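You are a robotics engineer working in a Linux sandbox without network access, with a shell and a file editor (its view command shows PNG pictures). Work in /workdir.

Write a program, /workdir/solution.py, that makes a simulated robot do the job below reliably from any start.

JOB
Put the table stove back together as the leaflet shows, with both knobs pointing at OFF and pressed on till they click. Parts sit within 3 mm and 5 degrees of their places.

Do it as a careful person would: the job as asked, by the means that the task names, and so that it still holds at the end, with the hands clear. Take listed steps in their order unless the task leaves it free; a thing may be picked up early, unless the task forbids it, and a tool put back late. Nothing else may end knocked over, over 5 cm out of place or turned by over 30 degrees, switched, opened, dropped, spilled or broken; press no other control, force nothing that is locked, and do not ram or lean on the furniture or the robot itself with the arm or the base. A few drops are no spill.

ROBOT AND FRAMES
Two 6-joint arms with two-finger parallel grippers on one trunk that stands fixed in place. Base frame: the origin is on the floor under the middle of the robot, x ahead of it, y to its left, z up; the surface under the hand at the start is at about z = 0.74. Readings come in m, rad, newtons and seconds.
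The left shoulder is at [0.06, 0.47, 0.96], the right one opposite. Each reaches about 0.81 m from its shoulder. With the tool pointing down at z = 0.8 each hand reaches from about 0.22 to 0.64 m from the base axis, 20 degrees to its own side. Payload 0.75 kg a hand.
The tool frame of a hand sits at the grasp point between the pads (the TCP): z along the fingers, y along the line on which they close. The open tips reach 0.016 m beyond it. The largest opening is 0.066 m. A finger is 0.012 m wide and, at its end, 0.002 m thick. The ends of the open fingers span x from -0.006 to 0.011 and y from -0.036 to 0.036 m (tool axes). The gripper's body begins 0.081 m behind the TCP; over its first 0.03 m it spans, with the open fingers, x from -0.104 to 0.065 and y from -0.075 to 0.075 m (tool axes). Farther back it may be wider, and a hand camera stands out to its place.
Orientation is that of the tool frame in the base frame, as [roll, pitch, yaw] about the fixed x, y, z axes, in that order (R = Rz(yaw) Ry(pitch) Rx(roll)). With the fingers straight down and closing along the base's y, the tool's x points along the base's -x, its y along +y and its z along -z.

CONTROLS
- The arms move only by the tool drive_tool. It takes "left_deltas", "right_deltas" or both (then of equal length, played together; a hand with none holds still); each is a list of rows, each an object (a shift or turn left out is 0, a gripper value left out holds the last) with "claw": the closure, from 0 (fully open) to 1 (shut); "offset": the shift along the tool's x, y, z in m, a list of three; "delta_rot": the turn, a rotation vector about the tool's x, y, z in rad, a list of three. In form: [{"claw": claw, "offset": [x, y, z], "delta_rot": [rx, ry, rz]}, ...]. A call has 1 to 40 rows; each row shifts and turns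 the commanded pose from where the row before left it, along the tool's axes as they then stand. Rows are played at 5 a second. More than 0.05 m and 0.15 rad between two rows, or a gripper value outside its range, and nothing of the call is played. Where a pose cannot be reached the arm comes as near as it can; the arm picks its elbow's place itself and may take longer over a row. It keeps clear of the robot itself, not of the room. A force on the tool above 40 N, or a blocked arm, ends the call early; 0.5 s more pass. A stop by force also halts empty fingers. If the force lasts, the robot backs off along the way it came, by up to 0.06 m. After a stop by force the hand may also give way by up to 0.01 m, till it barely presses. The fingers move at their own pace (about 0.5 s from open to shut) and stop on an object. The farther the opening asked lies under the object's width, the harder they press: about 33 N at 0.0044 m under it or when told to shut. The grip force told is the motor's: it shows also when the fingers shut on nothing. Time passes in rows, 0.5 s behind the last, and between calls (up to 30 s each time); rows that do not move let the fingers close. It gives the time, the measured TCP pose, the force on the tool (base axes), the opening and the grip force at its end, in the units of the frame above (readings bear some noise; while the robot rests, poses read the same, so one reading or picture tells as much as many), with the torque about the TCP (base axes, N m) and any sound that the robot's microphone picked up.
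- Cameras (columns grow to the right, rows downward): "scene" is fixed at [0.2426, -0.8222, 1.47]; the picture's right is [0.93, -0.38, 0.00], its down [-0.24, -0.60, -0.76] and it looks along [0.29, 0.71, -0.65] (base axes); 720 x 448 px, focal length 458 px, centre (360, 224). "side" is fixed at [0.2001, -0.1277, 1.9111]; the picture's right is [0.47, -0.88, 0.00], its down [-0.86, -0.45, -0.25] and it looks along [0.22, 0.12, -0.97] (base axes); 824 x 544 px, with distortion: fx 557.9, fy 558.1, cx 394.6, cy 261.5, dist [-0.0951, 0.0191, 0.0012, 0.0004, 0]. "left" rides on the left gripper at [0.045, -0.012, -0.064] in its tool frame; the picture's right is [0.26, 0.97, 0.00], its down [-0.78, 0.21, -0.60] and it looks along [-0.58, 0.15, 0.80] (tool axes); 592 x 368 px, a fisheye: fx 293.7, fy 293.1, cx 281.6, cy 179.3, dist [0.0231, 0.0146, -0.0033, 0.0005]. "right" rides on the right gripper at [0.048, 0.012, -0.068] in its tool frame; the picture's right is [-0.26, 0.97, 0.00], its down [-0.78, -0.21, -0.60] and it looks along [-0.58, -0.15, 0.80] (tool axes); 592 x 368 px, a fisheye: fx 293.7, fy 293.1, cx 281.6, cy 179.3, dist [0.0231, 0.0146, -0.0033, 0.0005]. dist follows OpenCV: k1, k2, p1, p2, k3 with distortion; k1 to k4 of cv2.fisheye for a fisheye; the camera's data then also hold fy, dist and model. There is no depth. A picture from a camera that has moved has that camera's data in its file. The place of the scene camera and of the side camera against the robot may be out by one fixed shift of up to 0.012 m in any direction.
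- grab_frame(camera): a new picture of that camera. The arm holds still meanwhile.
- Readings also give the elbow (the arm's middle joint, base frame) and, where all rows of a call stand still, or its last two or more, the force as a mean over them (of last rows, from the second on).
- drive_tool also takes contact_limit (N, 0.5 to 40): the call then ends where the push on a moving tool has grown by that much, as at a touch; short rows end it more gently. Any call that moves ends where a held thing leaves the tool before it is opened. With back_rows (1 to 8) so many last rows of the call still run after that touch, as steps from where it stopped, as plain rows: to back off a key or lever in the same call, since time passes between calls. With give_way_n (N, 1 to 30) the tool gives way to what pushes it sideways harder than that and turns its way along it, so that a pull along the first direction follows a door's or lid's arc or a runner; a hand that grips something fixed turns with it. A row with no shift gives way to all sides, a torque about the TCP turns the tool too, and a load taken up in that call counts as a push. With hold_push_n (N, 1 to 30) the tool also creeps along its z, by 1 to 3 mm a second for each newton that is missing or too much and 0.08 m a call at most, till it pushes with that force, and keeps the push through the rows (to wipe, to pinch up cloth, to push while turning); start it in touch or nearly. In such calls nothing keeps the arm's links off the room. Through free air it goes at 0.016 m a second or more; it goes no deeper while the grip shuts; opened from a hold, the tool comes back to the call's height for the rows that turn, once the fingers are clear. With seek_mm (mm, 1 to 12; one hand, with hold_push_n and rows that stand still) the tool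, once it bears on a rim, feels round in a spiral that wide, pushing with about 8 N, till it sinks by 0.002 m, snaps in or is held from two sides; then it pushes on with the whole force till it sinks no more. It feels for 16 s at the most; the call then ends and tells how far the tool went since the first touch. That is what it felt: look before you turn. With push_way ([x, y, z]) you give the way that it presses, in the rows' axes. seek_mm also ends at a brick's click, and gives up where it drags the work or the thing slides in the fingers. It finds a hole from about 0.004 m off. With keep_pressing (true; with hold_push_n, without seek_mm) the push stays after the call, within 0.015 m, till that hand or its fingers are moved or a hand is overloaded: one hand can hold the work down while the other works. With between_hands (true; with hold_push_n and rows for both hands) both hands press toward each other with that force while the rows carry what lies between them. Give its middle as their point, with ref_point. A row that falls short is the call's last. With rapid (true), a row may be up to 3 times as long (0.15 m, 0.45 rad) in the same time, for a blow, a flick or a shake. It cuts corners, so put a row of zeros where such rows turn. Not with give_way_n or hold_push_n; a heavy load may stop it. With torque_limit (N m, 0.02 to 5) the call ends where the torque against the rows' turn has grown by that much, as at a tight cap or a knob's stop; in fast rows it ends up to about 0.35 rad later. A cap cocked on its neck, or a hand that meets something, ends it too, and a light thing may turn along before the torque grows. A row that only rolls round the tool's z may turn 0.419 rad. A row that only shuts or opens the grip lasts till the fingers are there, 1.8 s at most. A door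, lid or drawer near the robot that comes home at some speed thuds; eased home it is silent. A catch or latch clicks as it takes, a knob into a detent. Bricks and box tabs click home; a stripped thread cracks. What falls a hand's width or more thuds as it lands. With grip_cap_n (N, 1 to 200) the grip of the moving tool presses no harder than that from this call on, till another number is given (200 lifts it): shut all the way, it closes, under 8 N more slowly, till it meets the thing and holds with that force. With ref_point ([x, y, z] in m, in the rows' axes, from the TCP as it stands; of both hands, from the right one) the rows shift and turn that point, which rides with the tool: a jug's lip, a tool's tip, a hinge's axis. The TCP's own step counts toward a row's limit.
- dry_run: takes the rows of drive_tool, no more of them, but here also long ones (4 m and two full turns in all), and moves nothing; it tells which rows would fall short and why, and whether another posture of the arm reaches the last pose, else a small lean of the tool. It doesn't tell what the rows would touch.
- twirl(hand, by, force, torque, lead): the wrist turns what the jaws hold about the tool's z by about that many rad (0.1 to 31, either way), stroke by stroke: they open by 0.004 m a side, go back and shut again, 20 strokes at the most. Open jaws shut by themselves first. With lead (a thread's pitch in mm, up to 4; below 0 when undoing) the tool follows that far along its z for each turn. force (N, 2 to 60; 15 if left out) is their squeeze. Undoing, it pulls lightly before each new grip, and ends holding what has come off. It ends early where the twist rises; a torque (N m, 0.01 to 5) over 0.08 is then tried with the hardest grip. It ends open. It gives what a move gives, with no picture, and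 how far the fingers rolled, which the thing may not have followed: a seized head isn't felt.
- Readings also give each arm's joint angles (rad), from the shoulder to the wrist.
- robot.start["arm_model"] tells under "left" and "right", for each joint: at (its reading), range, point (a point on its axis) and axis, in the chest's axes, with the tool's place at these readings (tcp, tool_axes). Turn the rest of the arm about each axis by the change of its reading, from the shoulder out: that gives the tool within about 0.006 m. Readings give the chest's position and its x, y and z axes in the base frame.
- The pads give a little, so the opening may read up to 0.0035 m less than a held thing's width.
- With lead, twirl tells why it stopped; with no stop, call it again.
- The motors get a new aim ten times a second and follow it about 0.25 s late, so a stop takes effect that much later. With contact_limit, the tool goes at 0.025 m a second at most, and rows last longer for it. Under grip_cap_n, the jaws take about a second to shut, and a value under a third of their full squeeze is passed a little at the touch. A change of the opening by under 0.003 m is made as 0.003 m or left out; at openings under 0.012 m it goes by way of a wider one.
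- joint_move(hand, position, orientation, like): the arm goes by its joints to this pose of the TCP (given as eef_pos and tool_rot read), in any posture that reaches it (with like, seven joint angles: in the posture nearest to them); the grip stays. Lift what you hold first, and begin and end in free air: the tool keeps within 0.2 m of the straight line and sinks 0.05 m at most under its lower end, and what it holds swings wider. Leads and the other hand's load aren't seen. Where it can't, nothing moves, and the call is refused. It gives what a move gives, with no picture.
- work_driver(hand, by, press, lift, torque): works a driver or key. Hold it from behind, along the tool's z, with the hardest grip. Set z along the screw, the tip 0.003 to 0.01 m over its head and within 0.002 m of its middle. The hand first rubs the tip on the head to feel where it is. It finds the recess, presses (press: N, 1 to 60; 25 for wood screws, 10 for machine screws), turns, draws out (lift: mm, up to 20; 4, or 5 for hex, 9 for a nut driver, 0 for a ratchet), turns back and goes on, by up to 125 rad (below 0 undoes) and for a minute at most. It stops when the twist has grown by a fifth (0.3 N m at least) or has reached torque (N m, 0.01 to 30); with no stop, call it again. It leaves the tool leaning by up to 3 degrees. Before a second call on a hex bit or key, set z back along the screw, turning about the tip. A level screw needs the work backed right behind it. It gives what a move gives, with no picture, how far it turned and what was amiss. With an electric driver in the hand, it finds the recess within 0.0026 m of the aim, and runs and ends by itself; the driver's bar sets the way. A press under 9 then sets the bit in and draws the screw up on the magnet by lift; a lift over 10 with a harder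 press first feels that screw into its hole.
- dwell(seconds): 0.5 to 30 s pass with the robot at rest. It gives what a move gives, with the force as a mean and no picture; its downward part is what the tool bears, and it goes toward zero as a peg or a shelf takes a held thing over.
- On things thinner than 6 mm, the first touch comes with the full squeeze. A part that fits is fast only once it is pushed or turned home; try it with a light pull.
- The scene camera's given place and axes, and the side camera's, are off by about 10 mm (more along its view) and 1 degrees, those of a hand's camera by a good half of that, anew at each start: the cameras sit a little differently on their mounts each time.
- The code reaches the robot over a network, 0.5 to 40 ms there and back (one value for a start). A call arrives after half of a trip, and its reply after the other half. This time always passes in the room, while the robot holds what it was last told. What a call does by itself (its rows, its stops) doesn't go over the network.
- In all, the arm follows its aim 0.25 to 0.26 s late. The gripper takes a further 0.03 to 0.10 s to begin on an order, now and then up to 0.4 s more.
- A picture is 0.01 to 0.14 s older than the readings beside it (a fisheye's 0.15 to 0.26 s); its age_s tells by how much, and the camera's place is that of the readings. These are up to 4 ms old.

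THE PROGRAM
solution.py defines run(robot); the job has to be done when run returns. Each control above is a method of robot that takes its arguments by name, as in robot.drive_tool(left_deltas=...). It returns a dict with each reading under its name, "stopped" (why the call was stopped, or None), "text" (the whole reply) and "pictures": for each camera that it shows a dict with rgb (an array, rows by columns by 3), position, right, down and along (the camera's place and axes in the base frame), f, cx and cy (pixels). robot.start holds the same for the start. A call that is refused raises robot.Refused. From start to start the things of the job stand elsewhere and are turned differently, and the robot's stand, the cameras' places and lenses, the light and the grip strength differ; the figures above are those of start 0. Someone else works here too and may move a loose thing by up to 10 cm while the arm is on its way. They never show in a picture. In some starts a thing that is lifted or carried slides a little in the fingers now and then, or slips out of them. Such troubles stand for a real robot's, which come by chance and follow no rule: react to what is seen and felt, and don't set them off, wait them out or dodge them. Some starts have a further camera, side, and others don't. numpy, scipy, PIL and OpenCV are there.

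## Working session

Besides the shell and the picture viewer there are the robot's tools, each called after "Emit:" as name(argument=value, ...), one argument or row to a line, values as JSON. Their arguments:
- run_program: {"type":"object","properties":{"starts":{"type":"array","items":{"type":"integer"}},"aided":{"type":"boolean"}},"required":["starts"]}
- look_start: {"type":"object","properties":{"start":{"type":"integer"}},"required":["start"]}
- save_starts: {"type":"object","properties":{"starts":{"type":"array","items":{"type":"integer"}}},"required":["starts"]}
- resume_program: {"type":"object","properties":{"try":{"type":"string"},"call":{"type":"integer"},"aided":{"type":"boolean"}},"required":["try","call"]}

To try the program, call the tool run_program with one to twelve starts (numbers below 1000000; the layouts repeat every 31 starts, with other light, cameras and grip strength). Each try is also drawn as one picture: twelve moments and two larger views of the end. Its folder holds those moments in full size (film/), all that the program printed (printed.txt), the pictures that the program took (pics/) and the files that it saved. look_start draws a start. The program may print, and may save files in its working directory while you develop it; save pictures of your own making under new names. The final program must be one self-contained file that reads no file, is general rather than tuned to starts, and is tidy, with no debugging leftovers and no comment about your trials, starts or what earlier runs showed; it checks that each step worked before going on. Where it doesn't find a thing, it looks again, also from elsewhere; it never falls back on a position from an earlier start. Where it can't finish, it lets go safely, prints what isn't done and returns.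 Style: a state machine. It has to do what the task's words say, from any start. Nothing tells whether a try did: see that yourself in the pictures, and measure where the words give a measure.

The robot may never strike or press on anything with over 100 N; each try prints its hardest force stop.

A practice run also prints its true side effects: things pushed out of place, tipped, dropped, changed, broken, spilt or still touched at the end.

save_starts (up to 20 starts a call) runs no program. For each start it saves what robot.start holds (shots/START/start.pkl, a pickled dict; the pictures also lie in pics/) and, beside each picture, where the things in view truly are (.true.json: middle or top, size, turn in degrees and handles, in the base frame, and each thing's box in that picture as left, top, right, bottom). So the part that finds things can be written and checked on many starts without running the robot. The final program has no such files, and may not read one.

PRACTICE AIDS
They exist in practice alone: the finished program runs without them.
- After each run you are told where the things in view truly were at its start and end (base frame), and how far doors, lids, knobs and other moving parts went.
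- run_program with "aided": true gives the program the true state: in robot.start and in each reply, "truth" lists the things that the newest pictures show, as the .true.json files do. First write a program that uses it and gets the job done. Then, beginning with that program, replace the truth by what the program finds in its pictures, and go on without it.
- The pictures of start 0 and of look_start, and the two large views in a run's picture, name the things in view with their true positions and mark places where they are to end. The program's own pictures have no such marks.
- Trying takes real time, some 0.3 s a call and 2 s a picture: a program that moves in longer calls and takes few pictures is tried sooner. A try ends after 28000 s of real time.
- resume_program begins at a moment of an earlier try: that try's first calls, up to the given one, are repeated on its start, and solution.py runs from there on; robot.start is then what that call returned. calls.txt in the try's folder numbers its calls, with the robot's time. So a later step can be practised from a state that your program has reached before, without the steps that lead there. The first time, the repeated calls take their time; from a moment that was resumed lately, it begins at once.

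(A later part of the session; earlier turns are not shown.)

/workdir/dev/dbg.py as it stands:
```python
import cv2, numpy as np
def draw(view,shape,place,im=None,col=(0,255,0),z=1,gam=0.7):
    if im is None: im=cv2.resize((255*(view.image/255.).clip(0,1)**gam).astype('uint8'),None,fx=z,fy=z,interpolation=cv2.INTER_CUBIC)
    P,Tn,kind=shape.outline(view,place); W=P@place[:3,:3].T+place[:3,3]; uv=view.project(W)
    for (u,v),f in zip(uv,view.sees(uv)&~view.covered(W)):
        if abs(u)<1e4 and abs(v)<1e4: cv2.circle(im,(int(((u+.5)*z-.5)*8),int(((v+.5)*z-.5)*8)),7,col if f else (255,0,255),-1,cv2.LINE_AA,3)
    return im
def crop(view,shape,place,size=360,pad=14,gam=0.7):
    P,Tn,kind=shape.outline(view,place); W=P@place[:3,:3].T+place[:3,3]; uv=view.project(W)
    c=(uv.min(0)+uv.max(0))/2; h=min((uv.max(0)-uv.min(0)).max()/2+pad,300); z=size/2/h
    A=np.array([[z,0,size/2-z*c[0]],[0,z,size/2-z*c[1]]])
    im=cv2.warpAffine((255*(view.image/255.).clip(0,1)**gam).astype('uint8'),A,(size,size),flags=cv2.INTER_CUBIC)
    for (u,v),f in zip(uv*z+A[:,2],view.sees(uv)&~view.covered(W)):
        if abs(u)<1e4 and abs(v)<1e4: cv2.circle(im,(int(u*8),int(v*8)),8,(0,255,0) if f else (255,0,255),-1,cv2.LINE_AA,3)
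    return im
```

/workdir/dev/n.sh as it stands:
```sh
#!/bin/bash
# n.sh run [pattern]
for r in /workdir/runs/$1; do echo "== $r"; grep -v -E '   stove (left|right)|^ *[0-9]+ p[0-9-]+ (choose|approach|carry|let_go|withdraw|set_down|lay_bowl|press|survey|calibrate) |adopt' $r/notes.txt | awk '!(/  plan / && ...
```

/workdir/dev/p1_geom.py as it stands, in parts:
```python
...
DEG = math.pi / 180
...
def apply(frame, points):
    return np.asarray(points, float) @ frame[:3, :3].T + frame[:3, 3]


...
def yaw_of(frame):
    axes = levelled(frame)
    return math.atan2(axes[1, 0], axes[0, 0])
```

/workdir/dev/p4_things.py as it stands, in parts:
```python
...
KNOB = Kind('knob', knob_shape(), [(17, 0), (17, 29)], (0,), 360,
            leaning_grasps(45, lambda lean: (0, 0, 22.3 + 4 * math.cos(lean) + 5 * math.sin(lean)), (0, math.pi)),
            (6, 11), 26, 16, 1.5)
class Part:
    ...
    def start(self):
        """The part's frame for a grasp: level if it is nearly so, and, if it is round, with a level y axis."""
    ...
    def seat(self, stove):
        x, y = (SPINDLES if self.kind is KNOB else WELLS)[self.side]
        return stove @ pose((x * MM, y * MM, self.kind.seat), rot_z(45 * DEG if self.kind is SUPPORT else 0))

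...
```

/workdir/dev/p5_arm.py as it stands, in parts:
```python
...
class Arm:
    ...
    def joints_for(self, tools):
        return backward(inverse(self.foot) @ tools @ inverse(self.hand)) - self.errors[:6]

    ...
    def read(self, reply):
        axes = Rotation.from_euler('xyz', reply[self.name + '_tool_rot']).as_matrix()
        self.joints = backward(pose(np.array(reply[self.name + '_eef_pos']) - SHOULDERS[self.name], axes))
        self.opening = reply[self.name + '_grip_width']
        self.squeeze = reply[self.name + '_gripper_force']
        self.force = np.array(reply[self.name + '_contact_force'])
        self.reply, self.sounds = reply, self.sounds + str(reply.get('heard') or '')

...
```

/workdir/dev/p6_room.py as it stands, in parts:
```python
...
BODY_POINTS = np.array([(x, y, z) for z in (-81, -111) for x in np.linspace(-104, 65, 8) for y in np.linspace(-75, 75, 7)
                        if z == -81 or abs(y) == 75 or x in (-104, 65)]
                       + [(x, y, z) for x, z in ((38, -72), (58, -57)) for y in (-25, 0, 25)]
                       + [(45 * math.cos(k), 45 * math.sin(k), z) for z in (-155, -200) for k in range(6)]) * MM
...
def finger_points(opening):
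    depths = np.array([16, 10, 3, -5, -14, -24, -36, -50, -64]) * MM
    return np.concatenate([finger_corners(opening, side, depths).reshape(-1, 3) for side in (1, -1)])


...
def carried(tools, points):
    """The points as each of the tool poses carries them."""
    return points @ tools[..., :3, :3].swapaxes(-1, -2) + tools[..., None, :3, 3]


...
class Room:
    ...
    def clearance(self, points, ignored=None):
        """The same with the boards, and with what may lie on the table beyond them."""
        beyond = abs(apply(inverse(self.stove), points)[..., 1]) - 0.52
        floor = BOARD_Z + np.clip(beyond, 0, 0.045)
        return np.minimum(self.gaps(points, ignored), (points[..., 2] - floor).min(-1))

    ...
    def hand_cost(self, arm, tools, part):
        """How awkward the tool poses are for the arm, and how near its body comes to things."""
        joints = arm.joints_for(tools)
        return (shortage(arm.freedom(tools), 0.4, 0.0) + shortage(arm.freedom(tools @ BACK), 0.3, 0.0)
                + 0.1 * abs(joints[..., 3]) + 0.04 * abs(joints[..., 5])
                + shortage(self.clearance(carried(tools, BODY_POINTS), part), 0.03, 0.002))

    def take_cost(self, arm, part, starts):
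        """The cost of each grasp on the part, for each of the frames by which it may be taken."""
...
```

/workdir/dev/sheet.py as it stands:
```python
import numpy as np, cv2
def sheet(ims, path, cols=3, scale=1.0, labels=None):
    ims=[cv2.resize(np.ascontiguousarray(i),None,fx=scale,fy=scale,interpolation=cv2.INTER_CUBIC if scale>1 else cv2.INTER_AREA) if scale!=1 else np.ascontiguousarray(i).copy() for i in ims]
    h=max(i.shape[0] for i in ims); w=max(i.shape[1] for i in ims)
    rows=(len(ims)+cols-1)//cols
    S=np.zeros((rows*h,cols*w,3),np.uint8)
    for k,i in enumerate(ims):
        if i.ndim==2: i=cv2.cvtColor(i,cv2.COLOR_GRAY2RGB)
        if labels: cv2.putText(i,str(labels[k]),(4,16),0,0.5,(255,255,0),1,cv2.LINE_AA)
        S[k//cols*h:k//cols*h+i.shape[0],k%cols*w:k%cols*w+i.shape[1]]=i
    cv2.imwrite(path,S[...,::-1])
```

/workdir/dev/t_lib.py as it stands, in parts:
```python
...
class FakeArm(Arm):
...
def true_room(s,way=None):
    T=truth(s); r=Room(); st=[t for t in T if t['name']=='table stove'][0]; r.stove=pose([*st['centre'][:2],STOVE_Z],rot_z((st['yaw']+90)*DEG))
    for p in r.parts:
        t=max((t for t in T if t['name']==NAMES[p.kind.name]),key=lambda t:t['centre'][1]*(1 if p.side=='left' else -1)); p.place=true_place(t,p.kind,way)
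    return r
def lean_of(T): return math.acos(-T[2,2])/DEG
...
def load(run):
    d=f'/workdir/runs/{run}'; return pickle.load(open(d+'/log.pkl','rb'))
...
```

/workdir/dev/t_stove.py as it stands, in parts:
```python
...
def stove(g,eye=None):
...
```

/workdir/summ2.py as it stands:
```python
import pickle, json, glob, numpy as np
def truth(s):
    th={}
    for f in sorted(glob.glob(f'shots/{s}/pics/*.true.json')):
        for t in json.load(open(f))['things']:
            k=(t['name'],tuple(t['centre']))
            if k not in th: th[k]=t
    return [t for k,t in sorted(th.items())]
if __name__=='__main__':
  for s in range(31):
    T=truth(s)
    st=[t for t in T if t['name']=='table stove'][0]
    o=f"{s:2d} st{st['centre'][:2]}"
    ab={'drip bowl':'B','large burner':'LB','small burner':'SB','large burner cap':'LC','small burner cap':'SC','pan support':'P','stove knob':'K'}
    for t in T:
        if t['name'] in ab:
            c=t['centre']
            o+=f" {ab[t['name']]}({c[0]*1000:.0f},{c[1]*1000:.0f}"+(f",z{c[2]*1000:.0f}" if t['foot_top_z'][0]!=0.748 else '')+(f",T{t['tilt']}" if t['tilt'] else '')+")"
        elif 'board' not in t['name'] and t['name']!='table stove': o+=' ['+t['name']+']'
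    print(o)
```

```bash
cd /workdir/dev; export OMP_NUM_THREADS=1; cat t_lib.py; cat p1_geom.py | sed -n 1,107p; ./n.sh 023_start10 | head -70
```

```text
import sys,pickle,time,os
for f in ('p1_geom','p2_shape','p3_view','p4_things','p5_arm','p6_room','p7_find'): exec(open(f'/workdir/dev/{f}.py').read())
sys.path.insert(0,'/workdir'); sys.path.insert(0,'/workdir/dev'); os.chdir('/workdir')
from summ2 import truth
from sheet import sheet
from dbg import draw,crop
np.set_printoptions(suppress=True,precision=1,linewidth=170)
NAMES={'drip bowl':'drip bowl','small burner':'small burner','large burner':'large burner','small cap':'small burner cap','large cap':'large burner cap','pan support':'pan support','knob':'stove knob'}
def survey(s):
    d=pickle.load(open(f'runs/011_start{s}/survey.pkl','rb')); views=[]
    for n in ('left','right'):
        a=Arm.__new__(Arm); a.name=n; e,a.mount,a.told_mount=d['arms'][n]; a.set_errors(e)
        for p,o in d['raw'][n][6:]: a.opening=o; views.append(a.view_of({'pictures':{n:p}}))
    return views,d['stove']
class FakeArm(Arm):
    def __init__(s,n,e=None):
        s.name=n; s.set_errors(np.zeros(17) if e is None else e); s.home=pose([0.3,SHOULDERS[n][1],1.03],tool_axes(0)); s.joints=s.joints_for(s.home); s.opening=.066
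def true_place(t,kind,way=None):
    yaw=(t['yaw']+90)*DEG; ax=rot_z(yaw)
    if t['tilt']: ax=rot_z(yaw if way is None else way)@rot_y(t['tilt']*DEG)@(rot_z(yaw-way) if way is not None else np.eye(3))
    return pose(np.array(t['centre'])-ax@kind.middle,ax)
def true_room(s,way=None):
    T=truth(s); r=Room(); st=[t for t in T if t['name']=='table stove'][0]; r.stove=pose([*st['centre'][:2],STOVE_Z],rot_z((st['yaw']+90)*DEG))
    for p in r.parts:
        t=max((t for t in T if t['name']==NAMES[p.kind.name]),key=lambda t:t['centre'][1]*(1 if p.side=='left' else -1)); p.place=true_place(t,p.kind,way)
    return r
def lean_of(T): return math.acos(-T[2,2])/DEG
import glob
KINDS={k.name:k for k in (BOWL,*BURNERS.values(),*CAPS.values(),SUPPORT,KNOB)}
def load(run):
    d=f'/workdir/runs/{run}'; return pickle.load(open(d+'/log.pkl','rb'))
def getview(L,i):
    e=L['pics'][i]; p=dict(e['pic']); p['rgb']=cv2.imdecode(p['rgb'],1); v=View(p,e['opening']); v.camera=e['camera']; v.mask_fingers(e['mount']); v.tool=e['camera']@inverse(e['mount']); v.index=i; return v
def true_parts(L,i):
    """(kind, place, tilt) in the program's frame for the things in picture i (tilt direction unknown)"""
    T=L['pics'][i]['truth'] or []; st=[t for e in L['pics'] if e['truth'] for t in e['truth'] if t['name']=='table stove'][0]
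    W=L['stove']@inverse(pose([st['centre'][0]+.0005,st['centre'][1],STOVE_Z],rot_z((st['yaw']+90)*DEG))); inv={v:k for k,v in NAMES.items()}
    return [(KINDS[inv[t['name']]],apply(W,t['centre']),t) for t in T if t['name'] in inv]
import itertools
import math

import cv2
import numpy as np
from scipy.spatial.transform import Rotation

# ---------------------------------------------------------------------------
# Poses: 4 x 4 matrices, lengths in metres, angles in radians
# ---------------------------------------------------------------------------

UP = np.array([0.0, 0.0, 1.0])
DEG = math.pi / 180
MM = 0.001


def rot(vector):
    return cv2.Rodrigues(np.asarray(vector, float))[0]


def rotvec(matrix):
    return Rotation.from_matrix(matrix).as_rotvec()


def rot_x(angle):
    c, s = math.cos(angle), math.sin(angle)
    return np.array([[1.0, 0, 0], [0, c, -s], [0, s, c]])


def rot_y(angle):
    c, s = math.cos(angle), math.sin(angle)
    return np.array([[c, 0, s], [0, 1.0, 0], [-s, 0, c]])


def rot_z(angle):
    c, s = math.cos(angle), math.sin(angle)
    return np.array([[c, -s, 0], [s, c, 0], [0, 0, 1.0]])


def pose(position=(0, 0, 0), axes=None):
    result = np.eye(4)
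    result[:3, 3] = position
    if axes is not None:
        result[:3, :3] = axes
    return result


def inverse(frame):
    return pose(-frame[:3, :3].T @ frame[:3, 3], frame[:3, :3].T)


def apply(frame, points):
    return np.asarray(points, float) @ frame[:3, :3].T + frame[:3, 3]


def nudged(frame, step):
    """The frame shifted by step[:3] and turned by step[3:], both in its own axes."""
    return frame @ pose(step[:3], rot(step[3:]))


def difference(frame, other):
    """The step that nudges the frame onto the other."""
    between = inverse(frame) @ other
    return np.concatenate([between[:3, 3], rotvec(between[:3, :3])])


def shifted(frame, shift):
    return pose(frame[:3, 3] + shift, frame[:3, :3])


def blend(start, end, share):
    turn = rotvec(start[:3, :3].T @ end[:3, :3])
    return pose(start[:3, 3] + share * (end[:3, 3] - start[:3, 3]), start[:3, :3] @ rot(share * turn))


def norm(vector):
    return float(np.linalg.norm(vector))


def unit(vector):
    return vector / (np.linalg.norm(vector, axis=-1, keepdims=True) + 1e-12)


def wrap(angle, period=2 * math.pi):
    return (angle + period / 2) % period - period / 2


def tilt_of(frame):
    return math.acos(max(-1.0, min(1.0, frame[2, 2])))


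def swing(start, end):
    """The shortest turn that takes one direction to another."""
    axis = np.cross(start, end)
    if norm(axis) < 1e-9 and start @ end < 0:
        return rot(unit(np.cross(start, [0.6, 0.7, 0.3])) * math.pi)
    return rot(unit(axis) * math.atan2(norm(axis), start @ end))


def levelled(frame):
    return pose(frame[:3, 3], swing(frame[:3, 2], UP) @ frame[:3, :3])


def yaw_of(frame):
    axes = levelled(frame)
    return math.atan2(axes[1, 0], axes[0, 0])

== /workdir/runs/023_start10
p21 plan left cost 0.83 lean 25>40 final True
p22 pre left drip bowl s0.59 q0.72/48 at [-132.8 387.5 -50.1] tilt 0 moved [1.5 -1.1 -0.4]
p22 plan left cost 0.85 lean 25>40 final True
p22 take left drip bowl
p22 closed 13.6 28 [-0.7 -0.2 0.5]
p23 load w 6.0 q0.84/43 [-0.9 -1.1 1.5 13.4 -34.8] TRUE [1.7 1.2 -0.2] tilt 28 yaw 3 z -22
p24 load w 6.0 q0.71/37 [-0.1 0.5 0.9 -3.2 -0.2] TRUE [1.2 1.9 -1.8] tilt 13 yaw 62 z 15
p24 stove q1.00/10 [0.6 -1.3 0.1]
p24 end miss [-0.7 -0.7 -0.1] w 7.2 far [0.9 -0.5 0.]
p24 release F [1.1 -1. 4.3] [9.5 -7.5 4.6] [14.9 -11.1 1.5]
p25 stove q0.84/27 [-0.6 -1.9 0.2]
p25 after q0.90/82 [3.4 -0.2 0.9] tilt 0.8 yaw -120.0 TRUE [3.8 -0.4 -0.7] tilt 0 yaw 63 z -17
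p25 plan right cost 0.13 lean 25>35 final True
p26 pre right drip bowl s0.77 q0.87/96 at [-183.9 -434. -50.6] tilt 0 moved [0.3 0.5 0.3]
p26 plan right cost 0.14 lean 25>35 final True
p26 take right drip bowl
p26 closed 13.0 28 [0.6 -0. -0.3]
p27 load w 6.0 q0.79/75 [-0.1 -1.5 0.8 -5.8 -54.6] TRUE [2.1 -1.4 -0.1] tilt 27 yaw 84 z -18
p28 load w 5.6 q0.74/70 [-0.4 -0.1 0.4 0.8 -33.9] TRUE [1.4 1.2 -1.5] tilt 19 yaw -172 z 10
p28 stove q1.00/17 [0.8 0.3 -1.1]
p28 end miss [-1.3 -0.5 -1.3] w 7.7 far [1. 0. 0.]
p28 release F [-0.3 -0.5 4.6] [5.2 1.2 3.9] [11. 3.6 0.6]
p29 stove q0.86/93 [0.6 -0.1 0.5]
p29 after q0.87/119 [0.9 -1.5 0.5] tilt 0.6 yaw -90.0 TRUE [2.8 0.4 -0.7] tilt 0 yaw -172 z -17
p29 plan left cost 5.02 lean 60>60 final True
p30 pre left small burner s0.74 q0.94/64 at [-230.2 234. -47.7] tilt 0 moved [2.4 -1.1 -1.4]
p30 plan left cost 5.08 lean 60>60 final True
p30 take left small burner
p30 closed 44.2 28 [0.1 0.1 -0.4]
p31 load w 44.2 q0.88/60 [-1.4 -0.7 0.7 5. -7.3] TRUE [-0.1 -0.1 0.2] tilt 0 yaw 178 z -24
p32 load w 44.2 q0.74/48 [0.8 1. -0.3 -2.1 1.7] TRUE [0.8 -0.5 -1.4] tilt 0 yaw -102 z 24
p32 stove q0.79/34 [0.7 -0. -0.4]
p32 down [-0.5 -0.1 -0.4] (-1.4,-0.6,4.5)F1 (1.0,-1.6,5.6)F5 (0.4,-0.6,2.1)F2
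p32 rest [0.4 -0.6 2.1]
p33 stove q0.80/40 [0.9 0.2 -0.1]
p33 after q0.87/40 [1. -1. -0.2] tilt 0.4 yaw -30.0 TRUE [0.8 -0.4 -0.5] tilt 0 yaw -102 z -23
p33 plan right cost 0.62 lean 30>30 final True
p34 pre right large burner s0.59 q0.72/51 at [-207.9 -200.1 -40.9] tilt 1 moved [0.9 0.9 -1.7]
p34 take right large burner
p34 closed 57.1 28 [0.1 0.3 -0.5]
p35 load w 57.1 q0.81/50 [-0.4 0.4 0.2 13.1 10.8] TRUE [0.8 -0.8 0.9] tilt 0 yaw 45 z -17
p36 load w 56.4 q0.84/53 [0.2 -0.4 0.8 -7.4 -3.8] TRUE [1.6 1.2 -1.3] tilt 0 yaw 150 z 19
p36 stove q0.81/13 [-0.4 -0.2 0.1]
p36 down [-0.4 0. -1.4] (-1.6,1.0,25.8)F1 (-0.7,-0.4,19.7)F1 (-1.2,-1.2,11.9)F0 (1.0,0.2,10.7)F1 (2.2,0.8,10.2)F3 (-0.1,-0.5,3.8)F2 (-0.1,-0.5,1.1)F2
p36 rest [-0.1 -0.5 1.1]
p37 stove q1.00/18 [-0.5 -0.5 -0.2]
p37 after q0.81/55 [0.5 -0.3 -0.] tilt 0.1 yaw 20.0 TRUE [0.8 0.4 -0.5] tilt 0 yaw 152 z -23
p37 plan left cost 5.75 lean 60>60 final True
p38 pre left small cap s0.62 q0.90/47 at [-228.8 119.4 -53.6] tilt 0 moved [2.5 -0.8 -1.3]
p38 NO PLAN
p38 find left small cap
p40 NO PLAN
p40 find left small cap
p42 NO PLAN
p42 find left small cap
p44 NO PLAN
p44 find left small cap
p46 NO PLAN
p46 find left small cap
p48 NO PLAN
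p48 find left small cap
p50 NO PLAN
p50 find left small cap
p52 NO PLAN
p52 finish left small cap
```

```bash
cd /workdir/dev; cat p2_shape.py p3_view.py
```

```text
# ---------------------------------------------------------------------------
# Shapes: the edges by which each thing is known in a picture (sizes in mm)
# ---------------------------------------------------------------------------

NONE, ANY, DARK, LIGHT, BRASS = range(-1, 4)


def contrast(slopes, kinds):
    """How well changes of colour across edges, inward, suit their kinds. Brass is yellow, or else it glares."""
    brighter = slopes.mean(-1)
    brass = np.maximum(slopes @ np.float32([0.6, 0.4, -1]), 0.7 * brighter)
    return np.choose(kinds, [np.sqrt((slopes * slopes).mean(-1)), -brighter, brighter, brass])


class Shape:
    """Points on edges, each with the normals of its two faces and the contrast that it shows."""

    def __init__(self):
        self.table = np.zeros((0, 18))
        self.cylinders, self.screens = [], []
        self.colour, self.surface, self.normals = None, np.zeros((0, 3)), np.zeros((0, 3))

    def paint(self, colour, rings):
        """Rings (radius, z, rise of the normal) of points on the surface that show a colour."""
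        spokes = [(rot_z(k * math.pi / 4)[:, 0], *ring) for ring in rings for k in range(8)]
        self.colour = colour
        self.surface = np.array([radius * out + z * UP for out, radius, z, _ in spokes]) * MM
        self.normals = np.array([rise * UP if rise else out for out, _, _, rise in spokes])

    def painted(self, view, place):
        """The coloured points that face the camera."""
        eye = apply(inverse(place), view.camera[:3, 3])
        return self.surface[((unit(eye - self.surface) * self.normals).sum(1) > 0.3) & ~self.hides(self.surface, eye)]

    def add(self, points, tangents, face_a, face_b, outward, fillet, rim, crease):
        """rim is the contrast where one face is in view, crease where both are."""
        rows = np.zeros((len(points), 18))
        for k, value in enumerate((points * MM, tangents, face_a, face_b, outward)):
            rows[:, 3 * k:3 * k + 3] = value
        rows[:, 15:] = fillet * MM, rim, crease
        self.table = np.vstack([self.table, rows])

    def circle(self, radius, z, count, facing, rim, crease=NONE, wall=1, fillet=0.0, centre=(0, 0)):
        """The edge between a level face (facing up or down) and a wall that faces out (1) or in (-1)."""
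        angle = (np.arange(count) + 0.5) * 2 * math.pi / count
        radial = np.stack([np.cos(angle), np.sin(angle), 0 * angle], 1)
        points = np.array([*centre, z - facing * fillet]) + (radius - wall * fillet) * radial
        self.add(points, np.cross(UP, radial), facing * UP, wall * radial, wall * radial + facing * UP,
                 fillet, rim, crease)

    def cylinder(self, radius, low, high, count, rim, crease=NONE, fillet=0.0, centre=(0, 0), ends=(1, -1)):
        for facing in ends:
            self.circle(radius, high if facing > 0 else low, count, facing, rim, crease, 1, fillet, centre)
        self.cylinders.append((np.array(centre) * MM, radius * MM, low * MM, high * MM, rim))

    def line(self, start, end, count, face_a, face_b, rim, crease=NONE, fillet=0.0, outward=None):
        start, end, face_a, face_b = (np.array(v, float) for v in (start, end, face_a, face_b))
        share = (np.arange(count)[:, None] + 0.5) / count
        points = start + share * (end - start) - fillet * (face_a + face_b)
        self.add(points, unit(end - start), face_a, face_b, face_a + face_b if outward is None else outward,
                 fillet, rim, crease)

    def mark(self, corners, z, counts, contrast):
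        """A flat mark on a level face; its corners run anticlockwise."""
        for k, count in enumerate(counts):
            start, end = np.array([*corners[k], z]), np.array([*corners[(k + 1) % len(corners)], z])
            self.line(start, end, count, UP, UP, NONE, contrast, outward=np.cross(end - start, UP))

    def plate(self, corners, counts, thickness, heading, contrast, fillet=0.0):
        """An upright plate; its corners (along the heading, up) run anticlockwise."""
        along, across = rot_z(heading)[:, 0], rot_z(heading)[:, 1]
        for k, count in enumerate(counts):
            start, end = (c[0] * along + c[1] * UP for c in (corners[k], corners[(k + 1) % len(corners)]))
            for side in (across, -across):
                half = side * thickness / 2
                self.line(start + half, end + half, count, side, unit(np.cross(across, end - start)), contrast,
                          fillet=fillet)

    def outline(self, view, place):
        """Points, tangents and contrasts of the edges that face the camera; the inside is on the left."""
        table, eye = self.table, apply(inverse(place), view.camera[:3, 3])
        sight = unit(table[:, :3] - eye)
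        shown = ((sight * table[:, 6:9]).sum(1) < 0).astype(int) + ((sight * table[:, 9:12]).sum(1) < 0)
        kinds = np.choose(shown, [NONE, table[:, 16], table[:, 17]]).astype(int)
        normal = unit(np.cross(sight, table[:, 3:6]))
        outward = np.where((shown == 2)[:, None] & (table[:, 15:16] == 0), table[:, 12:15] - table[:, 6:9] * (
            table[:, 12:15] * table[:, 6:9]).sum(1, keepdims=True), table[:, 12:15])
        sign = np.sign((normal * outward).sum(1, keepdims=True))
        bulge = np.where((shown == 1)[:, None], normal * sign, unit(table[:, 12:15]))
        points, tangents, kinds = [table[:, :3] + bulge * table[:, 15:16]], [table[:, 3:6] * sign], [kinds]
        for centre, radius, low, high, rim in self.cylinders:
            toward = eye[:2] - centre
            if norm(toward) > 1.3 * radius and high - low > 5 * MM:
                heights = np.linspace(low + 2 * MM, high - 2 * MM, max(2, round((high - low) / (3 * MM))))
                for side in (1, -1):
                    angle = math.atan2(toward[1], toward[0]) + side * math.acos(radius / norm(toward))
                    points.append(np.array([*centre, 0]) + radius * rot_z(angle)[:, 0] + heights[:, None] * UP)
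                    tangents.append(np.tile(side * UP, (len(heights), 1)))
                    kinds.append(np.full(len(heights), rim))
        points, tangents, kinds = np.concatenate(points), np.concatenate(tangents), np.concatenate(kinds)
        keep = (kinds != NONE) & ~self.hides(points, eye)
        return points[keep], tangents[keep], kinds[keep]

    def hides(self, points, eye, foreign=False):
        """Which points lie behind the shape's cylinders, or, if they are not its own, behind its screens."""
        margin = (1.5 if foreign else -0.8) * MM
        ray = eye - points
        rise = np.where(abs(ray[:, 2]) < 1e-9, 1e-9, ray[:, 2])
        hidden = np.zeros(len(points), bool)
        for centre, radius, low, high, *_ in self.cylinders + self.screens * foreign:
            enter, leave = np.sort([(low - margin - points[:, 2]) / rise, (high + margin - points[:, 2]) / rise], 0)
            enter, leave = np.maximum(enter, 0), np.minimum(leave, 1)
            offset, flat = points[:, :2] - centre, ray[:, :2]
            nearest = np.clip(-(offset * flat).sum(1) / ((flat * flat).sum(1) + 1e-12), enter, leave)
            hidden |= (enter < leave) & (np.linalg.norm(offset + nearest[:, None] * flat, axis=1) < radius + margin)
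        return hidden


# ---------------------------------------------------------------------------
# Pictures of the hand cameras, and the fitting of shapes to them
# ---------------------------------------------------------------------------

FINGER_SECTIONS = np.array([  # z, then the spans in x and, from the tip's inner face, in y
    (16, -0.3, 9.5, 0, 2.1), (-18, -12.7, 16.3, 3.4, 16.8), (-22, -14, 24, 3.8, 22), (-30, -17, 29, 4.6, 28),
    (-44, -22, 30, 6, 34), (-66, -30, 20, 8, 50)]) * MM


def finger_corners(opening, side, depths):
    """The four corners of a finger's section at each of the depths, in the tool frame."""
    spans = [np.interp(-depths, -FINGER_SECTIONS[:, 0], FINGER_SECTIONS[:, k]) for k in range(5)]
    return np.stack([np.stack([spans[x], side * (opening / 2 + spans[y]), spans[0]], 1)
                     for x in (1, 2) for y in (3, 4)], 1)


class Fingers:
    """The outline of the fingers, by which a camera's place on its hand is found."""

    @staticmethod
    def outline(view, _):
        points, tangents = [], []
        for side in (1, -1):
            near, far = (np.array([x, side * view.opening / 2, 0.016]) for x in (0.0095, -0.0003))
            outer = near + [0, side * 0.0021, 0]
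            back, inner = np.array([0.2, side * 0.432, -1]), np.array([-0.363, side * 0.1, -1])
            for start, end, count in ((outer + 0.024 * back, outer + 0.001 * back, 14),
                                      (0.88 * near + 0.12 * far, 0.12 * near + 0.88 * far, 6),
                                      (far + 0.002 * inner, far + 0.05 * inner, 16)):
                points.append(np.linspace(start, end, count))
                tangents.append(np.tile(side * unit(end - start), (count, 1)))
        points = np.concatenate(points)
        return points, np.concatenate(tangents), np.full(len(points), DARK)


class View:
    """One fisheye picture. camera is its pose in the room; clear marks the pixels that may be trusted."""

    def __init__(self, picture, opening):
        self.opening = opening
        self.image = cv2.GaussianBlur(picture['rgb'].astype(np.float32), (0, 0), 0.7)
        self.focal = np.array([picture['f'], picture['fy']])
        self.centre = np.array([picture['cx'], picture['cy']])
        self.lens = np.array(picture['dist'])
        left, _, right = np.linalg.svd(np.array([picture['right'], picture['down'], picture['along']]).T)
        self.camera = pose(picture['position'], left @ right)
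        rows, columns = np.mgrid[:self.image.shape[0], :self.image.shape[1]]
        self.field = np.hypot(columns - self.centre[0], rows - self.centre[1]) < 1.1 * self.focal[0]
        self.field[:3] = self.field[-30:] = self.field[:, :3] = self.field[:, -3:] = False
        self.clear = self.field
        self.covers = []
        self.slopes = {}
        red, green, blue = np.moveaxis(self.image, -1, 0)
        warmth, brightness = (red - blue) / (red + blue + 1), self.image.mean(-1)
        self.colours = {BRASS: np.maximum(1.4 * (warmth > 0.37), 0.85 * ((red > 230) & (green > 205))),
                        DARK: (warmth < 0.3) & (brightness < 0.62 * np.percentile(brightness[self.field], 80))}

    def pixels(self, points):
        """Where points in the camera's frame show."""
        radius = np.hypot(points[..., 0], points[..., 1]) + 1e-12
        angle = np.arctan2(radius, points[..., 2])
        square, k = angle * angle, self.lens
        scale = angle * (1 + square * (k[0] + square * (k[1] + square * (k[2] + square * k[3])))) / radius
        return points[..., :2] * scale[..., None] * self.focal + self.centre

    def project(self, points):
        return self.pixels(apply(inverse(self.camera), points))

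    def cells(self, pixels):
        rows, columns = self.clear.shape
        return (np.clip(np.rint(pixels[..., 1]), 0, rows - 1).astype(int),
                np.clip(np.rint(pixels[..., 0]), 0, columns - 1).astype(int))

    def sees(self, pixels):
        return self.clear[self.cells(pixels)]

    def mask_fingers(self, mount):
        mask = np.zeros(self.clear.shape, np.uint8)
        for side in (1, -1):
            corners = finger_corners(self.opening, side, np.arange(0.016, -0.0661, -0.002))
            corners = np.rint(self.pixels(apply(inverse(mount), corners))).astype(np.int32)
            for k in range(len(corners) - 1):
                cv2.fillConvexPoly(mask, cv2.convexHull(corners[k:k + 2].reshape(-1, 2)), 1)
        self.clear = self.field & (cv2.dilate(mask, np.ones((7, 7), np.uint8)) == 0)

    def covered(self, points):
        """Which points of the room lie behind one of the covers, the other things that are in view."""
        hidden = np.zeros(len(points), bool)
        for shape, place in self.covers:
            back = inverse(place)
            hidden |= shape.hides(apply(back, points), apply(back, self.camera[:3, 3]), foreign=True)
        return hidden

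    def pixels_and_normals(self, points, tangents):
        pixels = self.pixels(points)
        along = unit(self.pixels(points + 1e-4 * tangents) - pixels)
        return pixels, np.stack([-along[..., 1], along[..., 0]], -1)

    def edges(self, pixels, normals, kinds, reach):
        """Offsets and strengths of the three best edges of the wanted contrast along each normal."""
        steps = np.arange(-reach - 1.5, reach + 1.6, 0.5)
        lines = pixels[:, None] + steps[None, :, None] * normals[:, None]
        along = np.stack([normals[:, 1], -normals[:, 0]], -1)[:, None]
        profile = sum(cv2.remap(self.image, (lines + aside * along).astype(np.float32), None, cv2.INTER_LINEAR,
                                borderMode=cv2.BORDER_REPLICATE) for aside in (-1.2, 0, 1.2)) / 3
        response = contrast((profile[:, :-4] - profile[:, 4:]) / 2, kinds[:, None])
        before, here, after = response[:, :-2], response[:, 1:-1], response[:, 2:]
        peak = (here > before) & (here >= after) & (here > 1.2) & self.sees(lines[:, 3:-3])
        offsets = steps[3:-3] + 0.25 * (before - after) / np.minimum(before - 2 * here + after, -1e-6)
        strengths = np.where(peak, here, 0)
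        best = np.argsort(-strengths, 1)[:, :3]
        return np.take_along_axis(np.where(peak, offsets, 0), best, 1), np.take_along_axis(strengths, best, 1)

    def tint(self, shape, places):
        """At each of the places, which differ by shifts alone: how far the shape's surface shows its colour."""
        if shape.colour is None:
            return np.ones(len(places))
        points = shape.painted(self, places[0])
        cells = self.cells(self.project(points @ places[0, :3, :3].T + places[:, None, :3, 3]))
        clear = self.clear[cells]
        return np.minimum(((self.colours[shape.colour][cells] * clear).sum(1) + 0.3) / (0.87 * clear.sum(1) + 0.6), 1)

    def scan(self, outline, places, blur):
        """A quick score of an outline at each of many places in the room."""
        if blur not in self.slopes:
            soft = cv2.GaussianBlur(np.log(self.image + 25), (0, 0), blur) * (blur * 0.3)
            self.slopes[blur] = cv2.Sobel(soft, -1, 1, 0), cv2.Sobel(soft, -1, 0, 1)
        across, down = self.slopes[blur]
        points, tangents, kinds = outline
        scores = []
        for first in range(0, len(places), 1000):
            seen = inverse(self.camera) @ places[first:first + 1000]
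            axes = seen[:, :3, :3].transpose(0, 2, 1)
            pixels, normals = self.pixels_and_normals(points @ axes + seen[:, None, :3, 3], tangents @ axes)
            cells = self.cells(pixels)
            rightward, downward = across[cells], down[cells]
            inward = contrast(-rightward * normals[..., :1] - downward * normals[..., 1:], kinds)
            sideways = contrast(rightward * normals[..., 1:] - downward * normals[..., :1], ANY)
            scores.append(((inward - sideways) / (abs(inward) + sideways + 0.1) * self.clear[cells]).mean(1))
        return np.concatenate(scores)


class Fit:
    """A fitted place, the information behind it, and how many of the edges in view were met."""

    def __init__(self, place, information=None, met=0, shown=0, total=1):
        self.place, self.information, self.met = place, information, met
        self.quality, self.shown = met / max(shown, 1), shown / max(total, 1)
        self.score = met / (shown + 15)


def nearest_edges(offsets, strengths, shifts, scale):
    misses = offsets - shifts[:, None]
    weights = strengths / (strengths + 4) * np.sqrt(strengths / (strengths.max(1, keepdims=True) + 1e-6))
    weights = weights / (1 + (misses / scale) ** 2) ** 2
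    best = np.arange(len(shifts)), weights.argmax(1)
    return misses[best], weights[best]


def fit(views, shape, place, shift, turn, reaches=(8, 5, 3, 2), prior=None):
    """Moves a place until the shape's outline lies on edges in the views.

    shift and turn tell how far the truth may be from the prior, along and about the room's axes."""
    prior = place if prior is None else prior
    to_room = np.kron(np.eye(2), prior[:3, :3])
    stiffness = to_room.T @ np.diag(1 / np.concatenate([np.ones(3) * shift, np.ones(3) * turn]) ** 2) @ to_room
    for reach in reaches:
        found, total = [], 0
        for view in views:
            seen = inverse(view.camera) @ place
            points, tangents, kinds = shape.outline(view, place)
            pixels, normals = view.pixels_and_normals(apply(seen, points), tangents @ seen[:3, :3].T)
            use = view.sees(pixels) & ~view.covered(apply(place, points))
            total += len(use)
            if use.sum() >= 4:
                points, pixels, normals = points[use], pixels[use], normals[use]
                moved = view.pixels(apply(seen, points + 1e-5 * np.eye(3)[:, None]))
                gain = ((moved - pixels) * normals).sum(-1).T / 1e-5
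                found.append((np.hstack([gain, np.cross(points, gain)]), *view.edges(pixels, normals, kinds[use], reach)))
        if not found:
            return Fit(place)
        gains, offsets, strengths = (np.concatenate(column) for column in zip(*found))
        step, strain = np.zeros(6), difference(prior, place)
        for scale in (1, 0.7, 0.5, 0.4):
            misses, weights = nearest_edges(offsets, strengths, gains @ step, scale * reach)
            information = (gains.T * weights) @ gains
            step += np.linalg.solve(information + stiffness, (gains.T * weights) @ misses - stiffness @ (strain + step))
        place = nudged(place, step)
    return Fit(place, information, int(((abs(misses) < 1) & (weights > 0.1)).sum()), len(misses), total)


def grid(frame, xs, ys, zs=(0,), yaws=(0,)):
    """The frame, shifted along the room's axes and turned about the vertical in all of these ways."""
    shifts = np.stack(np.meshgrid(xs, ys, zs), -1).reshape(-1, 3)
    places = np.repeat([pose(frame[:3, 3], rot_z(yaw) @ frame[:3, :3]) for yaw in yaws], len(shifts), 0)
    places[:, :3, 3] += np.tile(shifts, (len(yaws), 1))
    return places


def span(reach, step):
    count = round(reach / step)
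    return np.arange(-count, count + 1) * step


def peaks(places, scores, count, apart):
    """The best places that lie apart from one another."""
    found, scores = [], scores.copy()
    while len(found) < count and scores.max() > 0:
        found.append(places[scores.argmax()])
        scores[np.linalg.norm(places[:, :3, 3] - found[-1][:3, 3], axis=1) < apart] = 0
    return found
```

```bash
cd /workdir/dev; export OMP_NUM_THREADS=1; cat > t_far.py <<'E'
exec(open('/workdir/dev/t_lib.py').read())
np.set_printoptions(precision=2)
L=load('023_start10'); r=true_room(10); a=FakeArm('left',L['arms']['left'][0]); print(a.errors)
print(r.stove[:3,3],yaw_of(r.stove)/DEG)
for p in r.parts:
    if p.side=='left' and p.kind is not KNOB:
        k=p.kind; starts=p.start()@k.turns; takes=r.take_cost(a,p,starts)
        goals=r.goals(p)[0][0]; T=goals@k.gives[:,None]; gives=r.hand_cost(a,T,p)
        print(p)
        for i in range(len(k.gives)):
            j=gives[i].argmin(); t=T[i,j]; j2=takes[i].argmin(); t2=starts[j2]@k.takes[i]
            if gives[i,j]<40: print(f'  lean {lean_of(t):.0f} kind {k.costs[i]:.2f} take {takes[i,j2]:.2f} (clr {r.clearance(carried(t2,BODY_POINTS),p)*1000:.1f} fing {(carried(t2,finger_points(k.opening))[:,2].min()-apply(p.place,k.hull)[:,2].min())*1000:.1f}) give {gives[i,j]:.2f} (clr {r.clearance(carried(t,BODY_POINTS),p)*1000:.1f})',a.joints_for(t))
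    p.place=p.seat(r.stove)
E
python t_far.py
```

```text
[ 0.01 -0.    0.   -0.06 -0.03  0.02  0.   -0.   -0.   -0.01 -0.   -0.    0.    0.   -0.   -0.    0.  ]
[ 0.66 -0.1   0.81] 0.0
left drip bowl
  lean 30 kind 0.10 take 0.08 (clr 31.4 fing 2.4) give 1.35 (clr 39.9) [-0.67  1.2   0.46  0.15  1.    1.39]
  lean 35 kind 0.00 take 0.08 (clr 31.4 fing 2.4) give 0.62 (clr 30.1) [-0.67  1.09  0.73  0.18  0.76  1.35]
  lean 40 kind 0.10 take 0.08 (clr 31.4 fing 2.4) give 0.50 (clr 19.9) [-0.67  1.03  0.89  0.24  0.58  1.29]
  lean 30 kind 0.20 take 0.17 (clr 22.3 fing 2.1) give 1.35 (clr 39.9) [-0.67  1.2   0.46  0.15  1.    1.39]
  lean 35 kind 0.10 take 0.17 (clr 22.3 fing 2.1) give 0.62 (clr 30.1) [-0.67  1.09  0.73  0.18  0.76  1.35]
  lean 40 kind 0.20 take 0.17 (clr 22.3 fing 2.1) give 0.50 (clr 19.9) [-0.67  1.03  0.89  0.24  0.58  1.29]
  lean 30 kind 0.10 take 0.07 (clr 26.6 fing 2.4) give 1.32 (clr 39.9) [-0.65  1.2   0.47  0.13  0.99 -1.73]
  lean 35 kind 0.00 take 0.07 (clr 26.6 fing 2.4) give 0.62 (clr 30.1) [-0.65  1.08  0.73  0.16  0.76 -1.76]
  lean 40 kind 0.10 take 0.07 (clr 26.6 fing 2.4) give 0.51 (clr 19.9) [-0.66  1.02  0.89  0.21  0.57 -1.81]
  lean 30 kind 0.20 take 0.36 (clr 22.3 fing 2.1) give 1.32 (clr 39.9) [-0.65  1.2   0.47  0.13  0.99 -1.73]
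  lean 35 kind 0.10 take 0.36 (clr 22.3 fing 2.1) give 0.62 (clr 30.1) [-0.65  1.08  0.73  0.16  0.76 -1.76]
  lean 40 kind 0.20 take 0.36 (clr 22.3 fing 2.1) give 0.51 (clr 19.9) [-0.66  1.02  0.89  0.21  0.57 -1.81]
left small burner
  lean 55 kind 0.84 take 0.27 (clr 22.8 fing 29.1) give 6.47 (clr 1.5) [-0.61  1.22  0.57 -0.14  0.44  0.23]
  lean 60 kind 0.97 take 0.50 (clr 15.2 fing 29.2) give 7.50 (clr 0.7) [-0.61  1.17  0.71 -0.32  0.26  0.41]
  lean 65 kind 1.11 take 0.88 (clr 7.7 fing 29.3) give 34.68 (clr -6.8) [-0.55  1.2   0.72 -1.15  0.35  1.32]
left small cap
  lean 55 kind 0.84 take 0.80 (clr 9.1 fing 7.0) give 1.56 (clr 13.2) [-0.61  1.2   0.57 -0.13  0.46  0.22]
  lean 60 kind 0.97 take 3.12 (clr 1.5 fing 7.0) give 2.03 (clr 8.2) [-0.71  1.21  0.6   0.85  0.47 -0.94]
  lean 65 kind 1.11 take 30.94 (clr -6.1 fing 7.0) give 2.11 (clr 4.9) [-0.72  1.18  0.71  1.22  0.38 -1.31]
left pan support
  lean 35 kind 0.41 take 0.89 (clr 15.1 fing 30.0) give 11.00 (clr 58.8) [-0.59  1.25  0.27 -0.08  1.07  0.23]
  lean 40 kind 0.50 take 2.30 (clr 5.7 fing 29.9) give 0.50 (clr 51.5) [-0.58  1.07  0.65 -0.14  0.77  0.3 ]
  lean 45 kind 0.61 take 23.98 (clr -3.8 fing 29.9) give 0.28 (clr 44.0) [-0.58  1.01  0.83 -0.23  0.59  0.39]
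  lean 50 kind 0.72 take 58.65 (clr -13.5 fing 29.9) give 0.24 (clr 36.4) [-0.57  0.97  0.96 -0.38  0.43  0.55]
  lean 55 kind 0.84 take 94.47 (clr -23.1 fing 29.9) give 0.79 (clr 28.8) [-0.57  0.94  1.06 -0.68  0.3   0.84]
  lean 60 kind 0.97 take 131.25 (clr -32.8 fing 30.1) give 1.40 (clr 21.2) [-0.56  0.93  1.13 -1.27  0.24  1.43]
```

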